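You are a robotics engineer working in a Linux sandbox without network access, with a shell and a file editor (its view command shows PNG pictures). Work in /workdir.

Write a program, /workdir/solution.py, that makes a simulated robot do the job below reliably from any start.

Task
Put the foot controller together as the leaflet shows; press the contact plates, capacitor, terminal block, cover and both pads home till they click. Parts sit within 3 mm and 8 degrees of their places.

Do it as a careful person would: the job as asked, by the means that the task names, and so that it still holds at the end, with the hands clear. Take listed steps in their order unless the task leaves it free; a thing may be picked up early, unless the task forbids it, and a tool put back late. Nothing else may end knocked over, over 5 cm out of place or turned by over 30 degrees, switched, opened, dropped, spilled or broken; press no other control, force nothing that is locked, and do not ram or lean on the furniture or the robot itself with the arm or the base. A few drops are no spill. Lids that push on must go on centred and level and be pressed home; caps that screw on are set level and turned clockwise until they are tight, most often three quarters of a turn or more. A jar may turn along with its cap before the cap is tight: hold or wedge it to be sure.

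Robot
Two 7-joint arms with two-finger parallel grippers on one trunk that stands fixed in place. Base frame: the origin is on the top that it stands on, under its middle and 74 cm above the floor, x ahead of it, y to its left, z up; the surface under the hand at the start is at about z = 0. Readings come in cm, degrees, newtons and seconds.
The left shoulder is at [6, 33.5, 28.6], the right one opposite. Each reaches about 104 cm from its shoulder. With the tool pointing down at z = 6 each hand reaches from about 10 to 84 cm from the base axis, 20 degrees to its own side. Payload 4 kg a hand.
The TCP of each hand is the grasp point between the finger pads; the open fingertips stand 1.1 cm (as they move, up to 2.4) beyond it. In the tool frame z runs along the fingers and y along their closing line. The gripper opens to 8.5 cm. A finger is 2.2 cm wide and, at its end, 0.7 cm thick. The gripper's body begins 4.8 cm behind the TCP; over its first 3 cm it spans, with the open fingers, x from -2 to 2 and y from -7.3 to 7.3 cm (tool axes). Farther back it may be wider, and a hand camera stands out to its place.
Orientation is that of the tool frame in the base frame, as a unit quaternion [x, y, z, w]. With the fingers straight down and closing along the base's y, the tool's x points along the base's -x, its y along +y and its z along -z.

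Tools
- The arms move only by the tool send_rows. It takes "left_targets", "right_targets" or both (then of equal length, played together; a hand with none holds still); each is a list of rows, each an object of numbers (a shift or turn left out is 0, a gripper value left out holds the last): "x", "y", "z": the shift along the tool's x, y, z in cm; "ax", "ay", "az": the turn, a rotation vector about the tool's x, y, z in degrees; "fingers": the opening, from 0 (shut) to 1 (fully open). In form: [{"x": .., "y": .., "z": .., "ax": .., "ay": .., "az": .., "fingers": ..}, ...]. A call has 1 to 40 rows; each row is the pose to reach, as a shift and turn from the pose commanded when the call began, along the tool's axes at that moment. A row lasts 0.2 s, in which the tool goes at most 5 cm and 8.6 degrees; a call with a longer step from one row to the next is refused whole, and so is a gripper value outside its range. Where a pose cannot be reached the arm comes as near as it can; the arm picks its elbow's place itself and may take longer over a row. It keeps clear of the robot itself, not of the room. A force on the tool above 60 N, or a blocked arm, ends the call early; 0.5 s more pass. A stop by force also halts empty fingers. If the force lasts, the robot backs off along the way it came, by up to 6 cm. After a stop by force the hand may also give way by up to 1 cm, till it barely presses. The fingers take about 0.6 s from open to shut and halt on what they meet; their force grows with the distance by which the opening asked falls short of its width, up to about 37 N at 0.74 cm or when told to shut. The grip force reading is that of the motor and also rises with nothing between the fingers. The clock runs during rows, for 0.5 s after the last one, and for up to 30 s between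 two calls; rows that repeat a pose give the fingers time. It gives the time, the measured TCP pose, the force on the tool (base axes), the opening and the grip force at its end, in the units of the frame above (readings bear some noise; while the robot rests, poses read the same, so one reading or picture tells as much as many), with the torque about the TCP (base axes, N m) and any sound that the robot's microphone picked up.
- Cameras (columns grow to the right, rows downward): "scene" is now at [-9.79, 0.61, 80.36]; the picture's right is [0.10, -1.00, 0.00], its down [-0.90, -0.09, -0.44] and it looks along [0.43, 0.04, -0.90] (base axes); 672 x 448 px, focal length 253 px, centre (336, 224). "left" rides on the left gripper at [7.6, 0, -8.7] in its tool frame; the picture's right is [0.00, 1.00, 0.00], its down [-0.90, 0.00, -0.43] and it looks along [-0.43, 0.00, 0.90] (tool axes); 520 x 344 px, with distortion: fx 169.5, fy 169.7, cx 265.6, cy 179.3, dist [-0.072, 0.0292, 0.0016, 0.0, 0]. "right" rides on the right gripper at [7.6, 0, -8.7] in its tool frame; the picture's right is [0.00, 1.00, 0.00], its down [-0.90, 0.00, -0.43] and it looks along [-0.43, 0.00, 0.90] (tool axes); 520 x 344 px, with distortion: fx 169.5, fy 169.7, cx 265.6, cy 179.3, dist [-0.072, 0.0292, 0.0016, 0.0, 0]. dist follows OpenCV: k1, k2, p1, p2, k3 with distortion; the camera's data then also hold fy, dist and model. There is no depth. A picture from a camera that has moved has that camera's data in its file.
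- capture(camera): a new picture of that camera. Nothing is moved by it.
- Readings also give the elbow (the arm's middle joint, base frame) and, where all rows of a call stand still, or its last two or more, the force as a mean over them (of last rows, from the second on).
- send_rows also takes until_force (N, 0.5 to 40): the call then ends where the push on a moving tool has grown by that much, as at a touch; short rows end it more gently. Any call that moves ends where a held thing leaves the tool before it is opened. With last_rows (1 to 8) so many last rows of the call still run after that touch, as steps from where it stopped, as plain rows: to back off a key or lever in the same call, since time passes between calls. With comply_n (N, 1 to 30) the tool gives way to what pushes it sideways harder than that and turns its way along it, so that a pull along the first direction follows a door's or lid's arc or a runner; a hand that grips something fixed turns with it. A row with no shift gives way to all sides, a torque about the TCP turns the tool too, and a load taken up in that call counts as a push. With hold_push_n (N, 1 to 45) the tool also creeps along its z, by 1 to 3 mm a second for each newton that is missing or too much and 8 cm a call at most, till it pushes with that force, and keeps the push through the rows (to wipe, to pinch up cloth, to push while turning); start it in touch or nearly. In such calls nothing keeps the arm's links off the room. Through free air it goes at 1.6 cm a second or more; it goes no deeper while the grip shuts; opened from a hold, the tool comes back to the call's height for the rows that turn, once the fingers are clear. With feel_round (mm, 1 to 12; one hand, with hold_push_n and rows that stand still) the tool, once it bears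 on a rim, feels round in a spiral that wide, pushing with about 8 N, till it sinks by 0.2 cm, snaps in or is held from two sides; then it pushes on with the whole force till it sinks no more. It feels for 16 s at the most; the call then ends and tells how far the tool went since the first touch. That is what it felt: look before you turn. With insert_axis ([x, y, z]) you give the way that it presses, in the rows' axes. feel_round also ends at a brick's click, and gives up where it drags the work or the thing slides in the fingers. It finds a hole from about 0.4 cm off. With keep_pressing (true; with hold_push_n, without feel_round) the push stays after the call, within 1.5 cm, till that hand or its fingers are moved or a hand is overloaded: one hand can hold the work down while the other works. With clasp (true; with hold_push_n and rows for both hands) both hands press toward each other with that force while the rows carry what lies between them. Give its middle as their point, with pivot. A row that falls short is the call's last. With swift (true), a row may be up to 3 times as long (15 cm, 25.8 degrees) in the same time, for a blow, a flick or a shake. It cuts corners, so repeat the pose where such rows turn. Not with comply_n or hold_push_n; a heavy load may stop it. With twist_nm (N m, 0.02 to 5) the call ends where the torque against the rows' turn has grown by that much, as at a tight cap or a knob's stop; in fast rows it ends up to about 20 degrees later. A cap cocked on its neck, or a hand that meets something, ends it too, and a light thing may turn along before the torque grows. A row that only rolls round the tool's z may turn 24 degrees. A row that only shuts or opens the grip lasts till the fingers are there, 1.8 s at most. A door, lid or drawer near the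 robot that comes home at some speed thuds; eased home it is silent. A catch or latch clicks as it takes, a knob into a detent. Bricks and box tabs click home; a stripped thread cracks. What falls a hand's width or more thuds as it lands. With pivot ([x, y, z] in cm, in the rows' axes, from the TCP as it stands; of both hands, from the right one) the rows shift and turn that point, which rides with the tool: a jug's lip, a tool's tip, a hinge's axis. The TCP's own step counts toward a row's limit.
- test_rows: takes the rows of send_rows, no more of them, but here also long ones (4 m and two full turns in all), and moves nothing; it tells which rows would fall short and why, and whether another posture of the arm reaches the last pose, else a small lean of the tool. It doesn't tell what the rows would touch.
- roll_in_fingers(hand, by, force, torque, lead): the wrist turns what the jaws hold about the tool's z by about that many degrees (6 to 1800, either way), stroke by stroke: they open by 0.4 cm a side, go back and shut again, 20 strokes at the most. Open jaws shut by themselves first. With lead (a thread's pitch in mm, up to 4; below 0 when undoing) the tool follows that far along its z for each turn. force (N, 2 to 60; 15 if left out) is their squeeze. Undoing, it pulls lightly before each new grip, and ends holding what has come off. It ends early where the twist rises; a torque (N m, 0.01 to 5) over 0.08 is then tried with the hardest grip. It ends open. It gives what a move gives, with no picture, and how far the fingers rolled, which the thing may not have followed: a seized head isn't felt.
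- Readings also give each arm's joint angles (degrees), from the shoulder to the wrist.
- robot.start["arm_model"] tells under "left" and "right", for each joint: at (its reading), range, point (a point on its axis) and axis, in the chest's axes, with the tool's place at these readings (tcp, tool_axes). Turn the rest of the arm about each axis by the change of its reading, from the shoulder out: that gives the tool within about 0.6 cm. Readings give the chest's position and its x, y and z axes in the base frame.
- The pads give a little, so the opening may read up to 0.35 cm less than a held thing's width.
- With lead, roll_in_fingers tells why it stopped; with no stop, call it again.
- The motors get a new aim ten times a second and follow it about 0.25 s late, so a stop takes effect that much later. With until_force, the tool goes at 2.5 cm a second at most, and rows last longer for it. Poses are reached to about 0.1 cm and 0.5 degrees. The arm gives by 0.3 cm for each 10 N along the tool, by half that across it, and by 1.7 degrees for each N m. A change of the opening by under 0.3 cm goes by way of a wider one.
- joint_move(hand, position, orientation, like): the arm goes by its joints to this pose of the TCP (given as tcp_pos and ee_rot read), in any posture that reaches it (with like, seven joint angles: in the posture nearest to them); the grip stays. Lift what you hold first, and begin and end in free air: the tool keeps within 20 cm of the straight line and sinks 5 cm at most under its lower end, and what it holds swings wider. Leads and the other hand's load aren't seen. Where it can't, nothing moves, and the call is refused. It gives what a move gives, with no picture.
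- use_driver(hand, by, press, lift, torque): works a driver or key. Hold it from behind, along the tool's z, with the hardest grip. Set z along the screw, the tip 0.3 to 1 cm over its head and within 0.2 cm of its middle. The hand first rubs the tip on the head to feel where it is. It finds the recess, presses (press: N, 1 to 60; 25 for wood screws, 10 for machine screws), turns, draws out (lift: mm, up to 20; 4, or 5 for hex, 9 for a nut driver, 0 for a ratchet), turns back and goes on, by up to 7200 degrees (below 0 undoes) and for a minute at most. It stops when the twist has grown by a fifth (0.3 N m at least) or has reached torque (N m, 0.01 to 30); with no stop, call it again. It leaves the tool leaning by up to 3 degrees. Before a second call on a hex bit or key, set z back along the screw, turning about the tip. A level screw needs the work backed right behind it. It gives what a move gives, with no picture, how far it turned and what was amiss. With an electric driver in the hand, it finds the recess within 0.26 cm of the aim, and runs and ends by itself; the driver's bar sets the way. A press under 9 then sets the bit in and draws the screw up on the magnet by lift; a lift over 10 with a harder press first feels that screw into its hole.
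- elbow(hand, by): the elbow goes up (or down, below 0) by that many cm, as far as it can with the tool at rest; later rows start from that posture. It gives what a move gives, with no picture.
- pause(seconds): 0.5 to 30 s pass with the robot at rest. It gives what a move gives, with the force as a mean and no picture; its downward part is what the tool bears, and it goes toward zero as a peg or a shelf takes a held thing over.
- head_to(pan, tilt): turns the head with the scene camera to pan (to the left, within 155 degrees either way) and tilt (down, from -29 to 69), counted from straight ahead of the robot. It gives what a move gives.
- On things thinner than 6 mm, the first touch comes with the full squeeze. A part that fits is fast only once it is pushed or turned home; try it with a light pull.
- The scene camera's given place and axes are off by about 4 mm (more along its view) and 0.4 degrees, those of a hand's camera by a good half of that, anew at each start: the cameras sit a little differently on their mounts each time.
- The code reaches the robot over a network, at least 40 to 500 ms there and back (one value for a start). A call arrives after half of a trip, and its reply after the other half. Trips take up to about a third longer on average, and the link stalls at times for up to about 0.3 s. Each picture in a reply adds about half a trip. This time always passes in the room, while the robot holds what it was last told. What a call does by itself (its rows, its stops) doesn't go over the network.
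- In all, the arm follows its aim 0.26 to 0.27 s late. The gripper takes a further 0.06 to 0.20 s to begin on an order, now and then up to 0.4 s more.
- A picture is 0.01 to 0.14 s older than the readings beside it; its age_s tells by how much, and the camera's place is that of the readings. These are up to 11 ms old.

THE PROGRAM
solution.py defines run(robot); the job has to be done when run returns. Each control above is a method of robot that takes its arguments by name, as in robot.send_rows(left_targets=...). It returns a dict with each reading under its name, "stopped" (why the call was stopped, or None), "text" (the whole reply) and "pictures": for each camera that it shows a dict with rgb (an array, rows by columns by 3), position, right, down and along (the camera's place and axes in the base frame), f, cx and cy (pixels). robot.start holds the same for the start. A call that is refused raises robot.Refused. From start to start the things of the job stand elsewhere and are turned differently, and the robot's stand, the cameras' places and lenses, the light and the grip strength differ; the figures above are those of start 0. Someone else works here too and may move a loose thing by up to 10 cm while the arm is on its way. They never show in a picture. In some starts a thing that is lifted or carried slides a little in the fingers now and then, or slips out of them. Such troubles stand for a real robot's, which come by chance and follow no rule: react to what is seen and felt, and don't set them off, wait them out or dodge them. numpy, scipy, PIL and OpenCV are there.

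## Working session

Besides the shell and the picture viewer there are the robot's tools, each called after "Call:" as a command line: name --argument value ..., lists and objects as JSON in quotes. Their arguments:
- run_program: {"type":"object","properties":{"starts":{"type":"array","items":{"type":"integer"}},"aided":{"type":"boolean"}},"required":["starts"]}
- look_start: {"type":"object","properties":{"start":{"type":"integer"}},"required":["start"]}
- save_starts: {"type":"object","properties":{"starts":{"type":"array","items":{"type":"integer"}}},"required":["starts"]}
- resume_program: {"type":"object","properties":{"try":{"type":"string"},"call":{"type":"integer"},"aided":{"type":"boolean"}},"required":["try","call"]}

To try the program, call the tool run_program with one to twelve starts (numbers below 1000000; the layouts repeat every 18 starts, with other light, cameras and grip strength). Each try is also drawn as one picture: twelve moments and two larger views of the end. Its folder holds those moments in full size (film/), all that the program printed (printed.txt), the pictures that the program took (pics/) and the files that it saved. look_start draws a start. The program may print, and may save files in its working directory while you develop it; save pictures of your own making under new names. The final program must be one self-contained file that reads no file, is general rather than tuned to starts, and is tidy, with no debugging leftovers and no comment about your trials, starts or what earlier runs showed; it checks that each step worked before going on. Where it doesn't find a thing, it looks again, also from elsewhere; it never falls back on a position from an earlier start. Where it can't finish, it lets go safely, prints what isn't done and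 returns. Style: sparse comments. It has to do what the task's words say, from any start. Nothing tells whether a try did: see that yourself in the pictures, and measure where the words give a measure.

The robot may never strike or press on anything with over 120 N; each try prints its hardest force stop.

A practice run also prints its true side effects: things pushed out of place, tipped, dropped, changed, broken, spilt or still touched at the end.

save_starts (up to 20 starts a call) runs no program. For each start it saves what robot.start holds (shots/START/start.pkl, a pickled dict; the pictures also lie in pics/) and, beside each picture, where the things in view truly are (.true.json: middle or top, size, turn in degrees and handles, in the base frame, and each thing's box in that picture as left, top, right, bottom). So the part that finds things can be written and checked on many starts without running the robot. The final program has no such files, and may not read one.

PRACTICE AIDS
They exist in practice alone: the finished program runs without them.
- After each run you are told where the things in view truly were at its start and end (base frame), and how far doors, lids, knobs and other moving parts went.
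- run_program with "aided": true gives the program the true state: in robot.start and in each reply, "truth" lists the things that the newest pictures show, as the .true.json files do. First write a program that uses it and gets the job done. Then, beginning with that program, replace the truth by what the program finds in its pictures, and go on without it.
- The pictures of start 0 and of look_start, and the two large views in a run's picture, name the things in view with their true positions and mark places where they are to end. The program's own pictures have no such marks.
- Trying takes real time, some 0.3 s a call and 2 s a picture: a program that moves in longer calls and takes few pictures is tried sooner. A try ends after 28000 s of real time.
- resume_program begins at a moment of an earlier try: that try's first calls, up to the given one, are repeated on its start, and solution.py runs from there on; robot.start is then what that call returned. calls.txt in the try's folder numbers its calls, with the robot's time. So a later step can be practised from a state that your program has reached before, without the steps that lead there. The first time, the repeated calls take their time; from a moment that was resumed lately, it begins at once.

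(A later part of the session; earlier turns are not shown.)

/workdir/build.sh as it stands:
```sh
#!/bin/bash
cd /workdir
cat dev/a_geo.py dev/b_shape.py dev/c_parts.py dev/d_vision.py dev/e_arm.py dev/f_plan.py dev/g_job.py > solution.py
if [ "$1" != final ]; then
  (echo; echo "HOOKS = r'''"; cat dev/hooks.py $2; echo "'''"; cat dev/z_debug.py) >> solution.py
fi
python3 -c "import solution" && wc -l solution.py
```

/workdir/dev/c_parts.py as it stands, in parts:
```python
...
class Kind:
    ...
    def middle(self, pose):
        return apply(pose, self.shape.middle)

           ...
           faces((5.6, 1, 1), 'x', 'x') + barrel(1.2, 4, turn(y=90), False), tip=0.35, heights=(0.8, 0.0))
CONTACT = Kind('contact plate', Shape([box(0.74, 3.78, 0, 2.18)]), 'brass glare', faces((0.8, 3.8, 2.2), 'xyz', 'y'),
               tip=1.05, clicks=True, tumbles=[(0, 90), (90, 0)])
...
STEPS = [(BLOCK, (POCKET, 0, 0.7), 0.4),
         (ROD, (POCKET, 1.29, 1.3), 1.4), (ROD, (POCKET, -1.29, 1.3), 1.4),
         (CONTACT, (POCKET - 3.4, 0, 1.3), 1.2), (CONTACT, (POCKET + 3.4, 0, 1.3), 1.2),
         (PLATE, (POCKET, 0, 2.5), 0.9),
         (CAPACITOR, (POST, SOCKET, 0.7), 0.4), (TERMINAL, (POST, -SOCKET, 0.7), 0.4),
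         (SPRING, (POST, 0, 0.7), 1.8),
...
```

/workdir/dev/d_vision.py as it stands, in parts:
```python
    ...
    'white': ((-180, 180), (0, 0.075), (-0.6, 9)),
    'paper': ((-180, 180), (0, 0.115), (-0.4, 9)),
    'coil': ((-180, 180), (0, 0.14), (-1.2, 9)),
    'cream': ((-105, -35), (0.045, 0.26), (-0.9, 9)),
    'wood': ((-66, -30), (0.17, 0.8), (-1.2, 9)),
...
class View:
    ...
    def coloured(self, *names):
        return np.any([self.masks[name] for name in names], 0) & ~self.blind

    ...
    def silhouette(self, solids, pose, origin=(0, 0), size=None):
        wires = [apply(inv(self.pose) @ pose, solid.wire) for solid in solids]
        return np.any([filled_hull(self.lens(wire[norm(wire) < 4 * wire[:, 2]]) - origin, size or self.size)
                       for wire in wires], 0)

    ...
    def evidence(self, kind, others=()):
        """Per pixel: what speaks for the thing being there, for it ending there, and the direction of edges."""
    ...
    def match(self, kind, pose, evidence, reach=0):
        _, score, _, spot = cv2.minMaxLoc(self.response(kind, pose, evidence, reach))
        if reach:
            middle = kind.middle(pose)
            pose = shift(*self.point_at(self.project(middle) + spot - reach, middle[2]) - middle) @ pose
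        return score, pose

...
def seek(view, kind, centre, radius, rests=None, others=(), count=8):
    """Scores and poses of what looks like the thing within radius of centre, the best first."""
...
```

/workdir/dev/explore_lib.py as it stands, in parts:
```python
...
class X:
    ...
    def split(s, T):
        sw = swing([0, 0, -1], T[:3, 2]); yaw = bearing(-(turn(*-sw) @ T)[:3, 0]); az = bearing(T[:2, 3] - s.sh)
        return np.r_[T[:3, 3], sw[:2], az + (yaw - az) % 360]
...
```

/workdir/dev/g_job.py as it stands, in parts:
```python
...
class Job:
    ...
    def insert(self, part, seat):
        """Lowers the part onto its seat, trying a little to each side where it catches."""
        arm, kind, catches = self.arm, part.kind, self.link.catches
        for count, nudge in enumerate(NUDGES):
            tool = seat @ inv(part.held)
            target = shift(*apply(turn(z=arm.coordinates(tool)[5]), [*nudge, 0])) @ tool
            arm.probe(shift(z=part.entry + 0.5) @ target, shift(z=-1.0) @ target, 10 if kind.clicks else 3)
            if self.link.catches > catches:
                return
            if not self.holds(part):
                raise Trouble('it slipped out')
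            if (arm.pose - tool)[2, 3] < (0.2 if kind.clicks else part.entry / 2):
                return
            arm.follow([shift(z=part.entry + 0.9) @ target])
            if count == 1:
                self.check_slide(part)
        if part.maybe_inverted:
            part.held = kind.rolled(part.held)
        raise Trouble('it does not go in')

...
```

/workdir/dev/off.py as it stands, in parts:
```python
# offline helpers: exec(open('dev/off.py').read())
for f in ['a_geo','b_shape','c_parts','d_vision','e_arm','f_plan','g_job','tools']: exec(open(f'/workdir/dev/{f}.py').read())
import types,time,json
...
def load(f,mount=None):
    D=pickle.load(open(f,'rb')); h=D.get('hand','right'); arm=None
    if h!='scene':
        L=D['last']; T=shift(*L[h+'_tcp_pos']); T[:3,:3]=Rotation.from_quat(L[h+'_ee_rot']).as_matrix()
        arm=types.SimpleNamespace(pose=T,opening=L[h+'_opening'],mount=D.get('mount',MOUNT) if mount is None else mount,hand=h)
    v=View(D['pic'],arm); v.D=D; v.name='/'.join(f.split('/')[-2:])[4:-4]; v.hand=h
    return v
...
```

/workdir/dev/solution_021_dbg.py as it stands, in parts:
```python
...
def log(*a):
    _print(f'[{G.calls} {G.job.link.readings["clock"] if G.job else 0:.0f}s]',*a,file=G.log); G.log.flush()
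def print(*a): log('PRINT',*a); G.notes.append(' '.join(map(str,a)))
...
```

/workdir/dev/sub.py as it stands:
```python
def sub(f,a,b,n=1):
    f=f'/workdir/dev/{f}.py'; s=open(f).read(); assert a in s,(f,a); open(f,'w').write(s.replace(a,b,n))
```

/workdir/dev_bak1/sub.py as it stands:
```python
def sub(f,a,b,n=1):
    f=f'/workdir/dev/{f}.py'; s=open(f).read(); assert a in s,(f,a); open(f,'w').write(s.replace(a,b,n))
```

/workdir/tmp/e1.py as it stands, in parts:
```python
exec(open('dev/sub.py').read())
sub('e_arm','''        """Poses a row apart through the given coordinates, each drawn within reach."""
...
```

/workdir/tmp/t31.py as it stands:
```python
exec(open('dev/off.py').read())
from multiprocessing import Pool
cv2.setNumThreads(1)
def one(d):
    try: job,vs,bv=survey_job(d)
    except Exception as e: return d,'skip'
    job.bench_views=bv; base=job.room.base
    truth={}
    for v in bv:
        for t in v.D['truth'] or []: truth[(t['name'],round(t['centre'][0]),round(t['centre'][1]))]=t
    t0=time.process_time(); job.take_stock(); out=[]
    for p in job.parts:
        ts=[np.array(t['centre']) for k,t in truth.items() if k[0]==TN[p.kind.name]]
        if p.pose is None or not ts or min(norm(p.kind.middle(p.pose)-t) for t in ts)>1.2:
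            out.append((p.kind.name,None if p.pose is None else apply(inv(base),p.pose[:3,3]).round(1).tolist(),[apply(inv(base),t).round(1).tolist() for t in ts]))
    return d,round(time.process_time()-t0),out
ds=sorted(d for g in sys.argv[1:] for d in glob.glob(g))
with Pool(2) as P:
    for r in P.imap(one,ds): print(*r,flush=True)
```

```bash
cd /workdir && cat > tmp/t40.py <<'E'
exec(open('dev/off.py').read())
from multiprocessing import Pool
cv2.setNumThreads(1)
def one(d):
    out=[]
    for f in sorted(glob.glob(d+'/v*close_look*.pkl')):
        v=load(f); D=v.D; k=STEPS[D['index']][0]
        if 'glare' not in k.colours: continue
        P=D['poses'][D['index']]; rgb=D['pic']['rgb'].astype(np.float32)
        r=seek(v,k,k.middle(P),3,count=1)
        if not r: continue
        sc,p=r[0]; m=np.median(rgb[v.mat][:,1]); sc2=[]
        for top in (235,225,215):
            v.masks['glare']=(rgb.max(2)>min(245,max(top,1.2*m)))&(rgb.min(2)>170); v.mat=v.coloured('mat')&~v.masks['glare']
            sc2.append(v.match(k,p,v.evidence(k))[0])
        out.append((sc,v.name[:36],round(float(m)),rgb.reshape(-1,3).max(0),np.round(sc2,2)))
    return out
with Pool(2) as P: R=sum(P.map(one,sorted(glob.glob('runs/02[126]_*')+glob.glob('runs/019_*'))),[])
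R.sort(key=first)
for r in R[:22]: print(f'{r[0]:.2f}',*r[1:])
print(len(R),np.mean([r[0] for r in R]),np.mean([r[4] for r in R],0), np.min([r[4]-r[0] for r in R],0))
print(sorted(r[2] for r in R)[::20], max(r[2] for r in R))
E
time python3 tmp/t40.py
```

```text
0.16 start29/v037_terminal-block_close_lo 148 [255. 247. 247.] [0.16 0.16 0.16]
0.23 start24/v042_terminal-block_close_lo 149 [251. 250. 239.] [0.51 0.52 0.48]
0.29 start221/v036_contact-plate_close_lo 167 [237. 242. 247.] [0.29 0.29 0.29]
0.36 start221/v037_contact-plate_close_lo 182 [255. 255. 255.] [0.36 0.36 0.36]
0.40 start221/v035_contact-plate_close_lo 153 [214. 220. 222.] [0.4 0.4 0.4]
0.41 start221/v038_contact-plate_close_lo 175 [245. 255. 254.] [0.41 0.42 0.42]
0.42 start26/v044_porcelain-plate_close_l 118 [220. 225. 222.] [0.42 0.42 0.42]
0.43 start19/v046_contact-plate_close_loo 162 [254. 255. 247.] [0.43 0.43 0.43]
0.45 start23/v040_porcelain-plate_close_l 179 [254. 255. 255.] [0.45 0.45 0.45]
0.48 start23/v043_porcelain-plate_close_l 189 [255. 255. 255.] [0.48 0.48 0.48]
0.48 start19/v048_contact-plate_close_loo 160 [250. 255. 246.] [0.48 0.48 0.48]
0.48 start26/v035_porcelain-plate_close_l 116 [200. 203. 201.] [0.48 0.48 0.48]
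0.48 start23/v042_porcelain-plate_close_l 207 [255. 255. 255.] [0.48 0.48 0.48]
0.49 start221/v039_contact-plate_close_lo 146 [228. 239. 248.] [0.47 0.47 0.47]
0.49 start23/v038_porcelain-plate_close_l 172 [234. 246. 237.] [0.49 0.49 0.49]
0.49 start23/v037_porcelain-plate_close_l 175 [255. 255. 255.] [0.49 0.49 0.49]
0.50 start19/v044_contact-plate_close_loo 136 [249. 253. 250.] [0.5 0.5 0.5]
0.50 start19/v047_contact-plate_close_loo 160 [252. 255. 249.] [0.5 0.5 0.5]
0.50 start19/v045_contact-plate_close_loo 159 [255. 255. 255.] [0.5 0.5 0.5]
0.51 start26/v043_porcelain-plate_close_l 131 [219. 221. 206.] [0.51 0.51 0.51]
0.53 start19/v042_contact-plate_close_loo 130 [226. 232. 229.] [0.53 0.53 0.53]
0.53 start23/v039_porcelain-plate_close_l 178 [239. 252. 242.] [0.53 0.53 0.53]
175 0.8985189924069813 [0.905 0.907 0.91 ] [-0.018 -0.018 -0.018]
[106, 125, 131, 136, 142, 148, 155, 162, 176] 207
real	0m41.517s
user	1m11.388s
sys	0m0.751s
```

```bash
cd /workdir && grep -n "close_look\|survey\|take_stock" runs/026_start221/log.txt | cut -c1-170; cat > tmp/t41.py <<'E'
exec(open('dev/off.py').read())
for f in sorted(glob.glob('runs/026_start221/v0*contact*close_look*')):
    v=load(f); D=v.D; k=CONTACT; P=D['poses'][D['index']]; rgb=D['pic']['rgb'].astype(np.float32)
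    r=seek(v,k,k.middle(P),3,count=1)
    if not r: continue
    sc,p=r[0]; ins=v.silhouette(k.shape.solids,p); m=np.median(rgb[v.mat],0); o=[]
    for top in (235,225,215,205):
        v.masks['glare']=(rgb.max(2)>min(245,max(top,1.2*m[1])))&(rgb.min(2)>170); v.mat=v.coloured('mat')&~v.masks['glare']
        o.append(v.match(k,p,v.evidence(k))[0])
    print(v.name[:20],round(sc,2),np.median(rgb[ins],0),m,np.round(o,2))
E
python3 tmp/t41.py
```

```text
3:[48 62s] take_stock []
4:[53 87s] close_look porcelain block 0.95 v13 b[ 4.6  12.07  1.27] lean 0 ERR [-0.08  0.01 -0.03] yaw 0.1 ttilt 0
11:[77 115s] close_look carbon rod 0.92 v17 b[-23.51   9.99   1.4 ] lean 0 ERR [ 0.02 -0.05 -0.  ] yaw 0.0 ttilt 9
17:[99 144s] close_look carbon rod 0.91 v21 b[-23.5   5.    1.4] lean 0 ERR [-0.01 -0.03 -0.  ] yaw 0.0 ttilt 9
23:[122 173s] close_look contact plate 1.00 v25 b[-15.36 -10.08   1.09] lean 0 ERR [ 0.07 -0.12 -0.01] yaw 2.2 ttilt 0
30:[136 193s] close_look contact plate 0.57 v27 b[-16.7   14.86   1.09] lean 0 ERR [-0.14  0.09 -0.01] yaw 0.3 ttilt 0
31:[164 226s] close_look contact plate 0.57 v34 b[-16.71  14.89   1.09] lean 0 ERR [-0.12  0.07 -0.01] yaw 0.4 ttilt 0
32:[168 230s] close_look contact plate 0.00 v35 none
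33:[180 242s] close_look contact plate 0.00 v38 none
34:[185 251s] close_look TROUBLE no hand can look there
41:[199 277s] close_look porcelain plate 0.84 v41 b[-28.75  16.7    0.4 ] lean 0 ERR [ 0.08  0.   -0.  ] yaw 0.4 ttilt 0
53:[247 347s] close_look capacitor 1.04 v50 b[-5.33 13.09  0.98] lean 0 ERR [-0.04  0.   -0.02] yaw -0.4 ttilt 0
60:[261 367s] close_look terminal block 0.93 v52 b[20.59  6.98  0.88] lean 0 ERR [-0.1  -0.   -0.02] yaw -1.4 ttilt 0
67:[275 387s] close_look spring 0.90 v54 b[16.77  1.28  1.07] lean 0 ERR [-0.02  0.03 -0.03] yaw 0.0 ttilt 0
73:[297 417s] close_look plunger 0.82 v58 b[31.6  17.42  1.66] lean 0 ERR [ 0.    0.03 -0.04] yaw 0.0 ttilt 0
79:[319 447s] close_look cover 0.73 v62 b[ 16.8  -12.7    1.98] lean 0 ERR [ 0.08 -0.11 -0.02] yaw 0.2 ttilt 0
86:[333 471s] close_look heel pad 1.06 v64 b[13.32  7.46  0.58] lean 0 ERR [-0.02 -0.   -0.01] yaw 0.4 ttilt 0
93:[347 490s] close_look toe pad 1.07 v66 b[27.76  2.64  0.55] lean 0 ERR [-0.03 -0.   -0.05] yaw 0.0 ttilt 0
start221/v025_contac 0.95 [199. 186.  96.] [143. 163. 135.] [0.95 0.95 0.95 0.95]
start221/v027_contac 0.57 [210. 217. 191.] [132. 150. 124.] [0.57 0.57 0.82 0.86]
start221/v034_contac 0.58 [226.5 233.  207.5] [143. 162. 135.] [0.81 0.85 0.87 0.88]
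start221/v035_contac 0.4 [199. 172.  95.] [135. 153. 128.] [0.4 0.4 0.4 0.4]
start221/v036_contac 0.29 [115.  98.  78.] [145. 167. 140.] [0.29 0.29 0.29 0.29]
start221/v037_contac 0.36 [167. 136.  82.] [157. 182. 153.] [0.36 0.36 0.36 0.36]
start221/v038_contac 0.41 [170. 146.  83.] [152. 175. 148.] [0.41 0.42 0.42 0.42]
start221/v039_contac 0.49 [113. 106.  78.] [130. 146. 120.] [0.47 0.47 0.47 0.48]
```

```bash
cd /workdir && python3 - <<'E'
exec(open('dev/sub.py').read())
sub('d_vision',"""    'paper': ((-180, 180), (0, 0.115), (-0.4, 9)),
""","""    'paper': ((-180, 180), (0, 0.115), (-0.4, 9)),
    'sheen': ((-180, -60), (0.04, 0.14), (0.28, 9)),
""")
sub('c_parts',"'brass glare'","'brass sheen glare'")
E
python3 tmp/t41.py; time python3 tmp/t31.py 'runs/026_*' 'runs/021_*' 'runs/022_*'
```

```text
start221/v025_contac 0.95 [199. 186.  96.] [143. 163. 135.] [0.95 0.95 0.95 0.95]
start221/v027_contac 0.84 [210. 217. 191.] [132. 150. 124.] [0.84 0.84 0.84 0.86]
start221/v034_contac 0.83 [226.5 233.  207.5] [143. 162. 135.] [0.84 0.86 0.87 0.89]
start221/v035_contac 0.4 [199. 172.  95.] [135. 153. 128.] [0.4 0.4 0.4 0.4]
start221/v036_contac 0.29 [115.  98.  78.] [145. 167. 140.] [0.29 0.29 0.29 0.29]
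start221/v037_contac 0.36 [167. 136.  82.] [157. 182. 153.] [0.36 0.36 0.36 0.36]
start221/v038_contac 0.41 [170. 146.  83.] [152. 175. 148.] [0.41 0.42 0.42 0.42]
start221/v039_contac 0.49 [113. 106.  78.] [130. 146. 120.] [0.47 0.47 0.47 0.48]
runs/021_start21 21 []
runs/021_start24 24 []
runs/021_start25 19 []
runs/021_start26 23 []
runs/021_start27 24 []
runs/021_start28 25 []
runs/021_start29 20 []
runs/021_start34 25 []
runs/022_start30 24 []
runs/022_start31 26 []
runs/022_start32 25 []
runs/022_start33 21 []
runs/022_start35 23 []
runs/022_start36 25 []
runs/022_start37 22 []
runs/022_start38 22 []
runs/022_start39 19 []
runs/022_start40 20 []
runs/026_start105 21 []
runs/026_start213 0 [('porcelain block', None, []), ('carbon rod', None, []), ('carbon rod', None, []), ('contact plate', None, []), ('contact plate', None, []), ('porcelain plate', None, []), ('capacitor', None, []), ('terminal block', None, []), ('spring', None, []), ('plunger', None, []), ('cover', None, []), ('heel pad', None, []), ('toe pad', None, [])]
runs/026_start221 18 []
runs/026_start231 23 []
runs/026_start232 24 []
runs/026_start233 23 []
real	4m38.013s
user	8m56.560s
sys	0m0.761s
```

```bash
cd /workdir && for d in runs/02[126]_start*; do echo -n "${d##*/}: "; awk '/close_look porcelain block/{on=1} /close_look carbon/{on=0} on&&/probe True/{gsub(/\]/,"",$0); printf "%.2f ", $NF-1} on&&/TROUBLE/{printf "T "} on&&/inspect/{printf "| "}' $d/log.txt; echo; done; grep -n "" runs/026_start231/log.txt | sed -n 3,32p | cut -c1-160
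```

```text
021_start21: 0.06 
021_start24: 0.29 0.01 
021_start25: -0.01 
021_start26: 0.38 0.03 
021_start27: 0.30 0.00 
021_start28: 0.02 
021_start29: 0.01 
021_start34: 0.00 
022_start30: 0.01 
022_start31: 0.32 -0.01 
022_start32: 0.55 0.51 0.79 0.53 0.87 0.53 0.90 0.88 0.96 0.86 0.92 0.86 T 0.57 0.32 0.02 
022_start33: 0.01 
022_start35: -0.01 
022_start36: 0.04 
022_start37: 0.02 
022_start38: 0.03 
022_start39: 0.28 0.01 
022_start40: 0.00 
026_start105: 0.07 
026_start213: 
026_start221: 0.26 0.10 
026_start231: 0.26 0.22 0.22 0.45 0.37 0.51 0.37 0.55 0.50 0.45 0.24 0.55 T 0.04 0.01 
026_start232: 0.03 
026_start233: 0.27 0.01 
3:[49 63s] take_stock []
4:[54 92s] close_look porcelain block 0.99 v13 b[-23.44  -3.33   1.28] lean 0 ERR [ 0.06  0.03 -0.03] yaw 0.4 ttilt 0
5:[55 92s] choose right cost 1.8 w 4.5 o 5.7 fit True lean 8>8 up 1
6:[59 98s] probe False [-0.11  0.02 -0.27]
7:[60 99s] pick 
8:[61 103s] carry  open 4.5 F 37.0
9:[62 105s] probe True [-0.01 -0.02  1.26]
10:[64 107s] probe True [0.05 0.07 1.22]
11:[67 109s] check_slide v15 b[-3.31  0.1   3.35] lean 0 ERR [0.   0.   0.05] yaw 0.2 ttilt 0
12:[68 111s] probe True [-0.06 -0.09  1.22]
13:[70 113s] probe True [0.03 0.08 1.45]
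14:[72 116s] probe True [ 0.02 -0.1   1.37]
15:[74 118s] probe True [-0.18 -0.12  1.51]
16:[76 120s] probe True [-0.11 -0.1   1.37]
17:[78 122s] probe True [ 0.01 -0.06  1.55]
18:[80 125s] probe True [0.01 0.03 1.5 ]
19:[82 127s] probe True [ 0.04 -0.11  1.45]
20:[84 130s] probe True [0.02 0.02 1.24]
21:[86 132s] probe True [-0.    0.15  1.55]
22:[87 133s] insert TROUBLE it does not go in
23:[87 133s] PRINT The porcelain block: it does not go in.
24:[89 138s] carry  open 4.5 F 38.1
25:[90 140s] probe True [0.04 0.08 1.04]
26:[92 142s] let_go b[ -3.01 -22.     1.28] le
27:[104 160s] study porcelain block 0.90 v18 b[ -2.98 -21.93   1.27] lean 0 ERR [-0.02 -0.03 -0.03] yaw -0.1 ttilt 0
28:[105 160s] choose right cost 0.4 w 4.5 o 5.7 fit True lean 0>0 up 1
29:[109 167s] probe False [ 0.14 -0.01 -0.07]
30:[110 169s] pick 
31:[111 172s] carry  open 4.52 F 37.9
32:[112 174s] probe True [ 0.14 -0.08  1.01]
```

```bash
cd /workdir && cat > tmp/t42.py <<'E'
import glob,re,collections,sys
last=collections.defaultdict(list); other=collections.defaultdict(list)
for d in sorted(x for g in sys.argv[1:] for x in glob.glob(g)):
    part=None; hs=[]; snap=False
    for l in open(d+'/log.txt'):
        m=re.search(r'(close_look|study) ([a-z ]+) \d',l)
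        if m: part=m[2]
        if ' carry ' in l: hs=[]; snap=False
        if 'HEARD snap' in l: snap=True
        m=re.search(r'probe (True|False) \[(.*)\]',l)
        if m: hs.append(round(float(m[2].split()[-1])-1,2))
        if re.search(r'\] insert ',l):
            if 'TROUBLE' in l: other[part]+=hs
            else: last[part+('*' if snap else '')].append(hs[-1]); other[part]+=hs[:-1]
for k in last: s=sorted(last[k]); print(k,len(s),s[:2],s[len(s)//2],s[-5:],'| other',len(other[k.strip('*')]),sorted(other[k.strip('*')])[:8])
E
python3 tmp/t42.py 'runs/02[126]_*' 'runs/019_*'
```

```text
(no output)
```

```bash
cd /workdir && sed -n 4,30p runs/026_start221/log.txt | cut -c1-130
```

```text
[53 87s] close_look porcelain block 0.95 v13 b[ 4.6  12.07  1.27] lean 0 ERR [-0.08  0.01 -0.03] yaw 0.1 ttilt 0
[54 87s] choose left cost 0.4 w 4.5 o 5.7 fit True lean 0>0 up 1
[58 92s] probe False [ 0.   -0.09 -0.11]
[59 94s] pick 
[60 98s] carry  open 4.46 F 34.9
[61 100s] probe True [-0.09 -0.07  1.26]
[63 102s] probe True [-0.01  0.02  1.1 ]
[77 115s] close_look carbon rod 0.92 v17 b[-23.51   9.99   1.4 ] lean 0 ERR [ 0.02 -0.05 -0.  ] yaw 0.0 ttilt 9
[78 115s] choose left cost 4.6 w 5.6 o 6.8 fit True lean 16>16 up 1
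[82 121s] probe False [-0.01 -0.04 -0.01]
[83 122s] pick 
[84 126s] carry  open 5.61 F 34.9
[85 129s] probe True [-0.18 -0.    1.14]
[99 144s] close_look carbon rod 0.91 v21 b[-23.5   5.    1.4] lean 0 ERR [-0.01 -0.03 -0.  ] yaw 0.0 ttilt 9
[100 144s] choose left cost 3.2 w 5.6 o 6.8 fit True lean 8>8 up 1
[104 149s] probe False [-0.17  0.1  -0.05]
[105 151s] pick 
[107 159s] carry  open 5.6 F 34.9
[108 161s] probe True [-0.01 -0.09  1.56]
[122 173s] close_look contact plate 1.00 v25 b[-15.36 -10.08   1.09] lean 0 ERR [ 0.07 -0.12 -0.01] yaw 2.2 ttilt 0
[123 173s] choose left cost 0.1 w 3.8 o 5.0 fit True lean 0>0 up 1
[127 178s] probe False [ 0.09 -0.1   0.2 ]
[128 180s] pick 
[129 183s] carry  open 3.81 F 35.0
[130 186s]   HEARD snap ['probe']
[130 186s] probe True [-0.01 -0.1   1.01]
[136 193s] close_look contact plate 0.57 v27 b[-16.7   14.86   1.09] lean 0 ERR [-0.14  0.09 -0.01] yaw 0.3 ttilt 0
```

```bash
cd /workdir && cat > tmp/t42.py <<'E'
import glob,re,collections,sys
last=collections.defaultdict(list); other=collections.defaultdict(list)
for d in sorted(x for g in sys.argv[1:] for x in glob.glob(g)):
    part=None; hs=[]; snap=False; on=False
    for l in [*open(d+'/log.txt'),'close_look end 0']:
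        m=re.search(r'(close_look|study) ([a-z ]+) \d',l)
        if on and hs and (m or 'TROUBLE' in l):
            if 'TROUBLE' in l: other[part]+=hs
            else: last[part+('*' if snap else '')].append(hs[-1]); other[part]+=hs[:-1]
            on=False
        if m: part=m[2]; on=False
        if ' choose ' in l: fit='fit True' in l
        if ' carry ' in l and fit: hs=[]; snap=False; on=True; fit=False
        if 'HEARD snap' in l: snap=True
        m=re.search(r'probe (True|False) \[(.*)\]',l)
        if m and on: hs.append(round(float(m[2].split()[-1])-1,2))
for k in last: s=sorted(last[k]); print(k,len(s),s[:2],s[len(s)//2],s[-5:],'| other',len(other[k.strip('*')]),sorted(other[k.strip('*')])[:8])
E
python3 tmp/t42.py 'runs/02[126]_*' 'runs/019_*'
```

```text
porcelain block 29 [-0.01, -0.01] 0.02 [0.04, 0.04, 0.06, 0.07, 0.1] | other 34 [0.22, 0.22, 0.23, 0.24, 0.26, 0.26, 0.27, 0.28]
contact plate* 54 [-0.04, -0.03] 0.01 [1.01, 1.02, 1.02, 1.02, 1.03] | other 20 [-0.02, -0.01, -0.01, -0.01, -0.01, 0.0, 0.02, 0.03]
porcelain plate 29 [-0.07, -0.04] -0.02 [-0.01, 0.0, 0.0, 0.01, 0.36] | other 5 [0.64, 0.69, 0.69, 0.71, 1.08]
terminal block* 27 [-0.03, -0.03] 0.01 [0.13, 1.01, 1.02, 1.03, 1.03] | other 15 [-0.05, -0.02, -0.02, 0.08, 0.09, 0.16, 0.24, 0.3]
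capacitor* 26 [-0.02, -0.01] 0.0 [1.01, 1.01, 1.02, 1.04, 1.04] | other 12 [-0.01, 0.0, 0.0, 0.0, 0.0, 0.11, 0.15, 0.32]
spring 28 [-0.23, -0.18] 0.0 [0.01, 0.01, 0.02, 0.02, 0.82] | other 27 [1.1, 1.36, 1.41, 1.41, 1.47, 1.48, 1.49, 1.49]
heel pad* 28 [-0.03, -0.03] 0.0 [0.02, 0.02, 0.02, 0.02, 0.04] | other 22 [0.49, 0.55, 0.58, 0.62, 0.62, 0.63, 0.65, 0.65]
toe pad* 28 [-0.12, -0.12] -0.05 [0.4, 0.41, 0.44, 0.5, 1.11] | other 9 [-0.02, 0.36, 0.42, 0.43, 0.43, 0.5, 0.53, 0.53]
cover* 26 [-0.02, -0.02] 0.01 [0.02, 0.03, 0.03, 0.23, 0.32] | other 4 [-0.03, 0.03, 0.4, 0.62]
carbon rod 51 [-0.01, 0.01] 0.43 [0.57, 0.57, 0.64, 0.68, 0.7] | other 14 [0.4, 0.47, 0.48, 0.49, 0.5, 0.53, 0.55, 0.71]
plunger 25 [-0.37, -0.29] 0.0 [0.01, 0.02, 0.03, 0.03, 0.44] | other 18 [-0.02, -0.02, 0.0, 0.84, 0.85, 1.04, 1.05, 1.18]
contact plate 1 [-0.11] -0.11 [-0.11] | other 20 [-0.02, -0.01, -0.01, -0.01, -0.01, 0.0, 0.02, 0.03]
```

```bash
cd /workdir && python3 - <<'E'
exec(open('dev/sub.py').read())
sub('g_job',"part.entry / 2):","part.entry / 2 - 0.04):")
E
./build.sh dbg
```

```text
1615 solution.py
```

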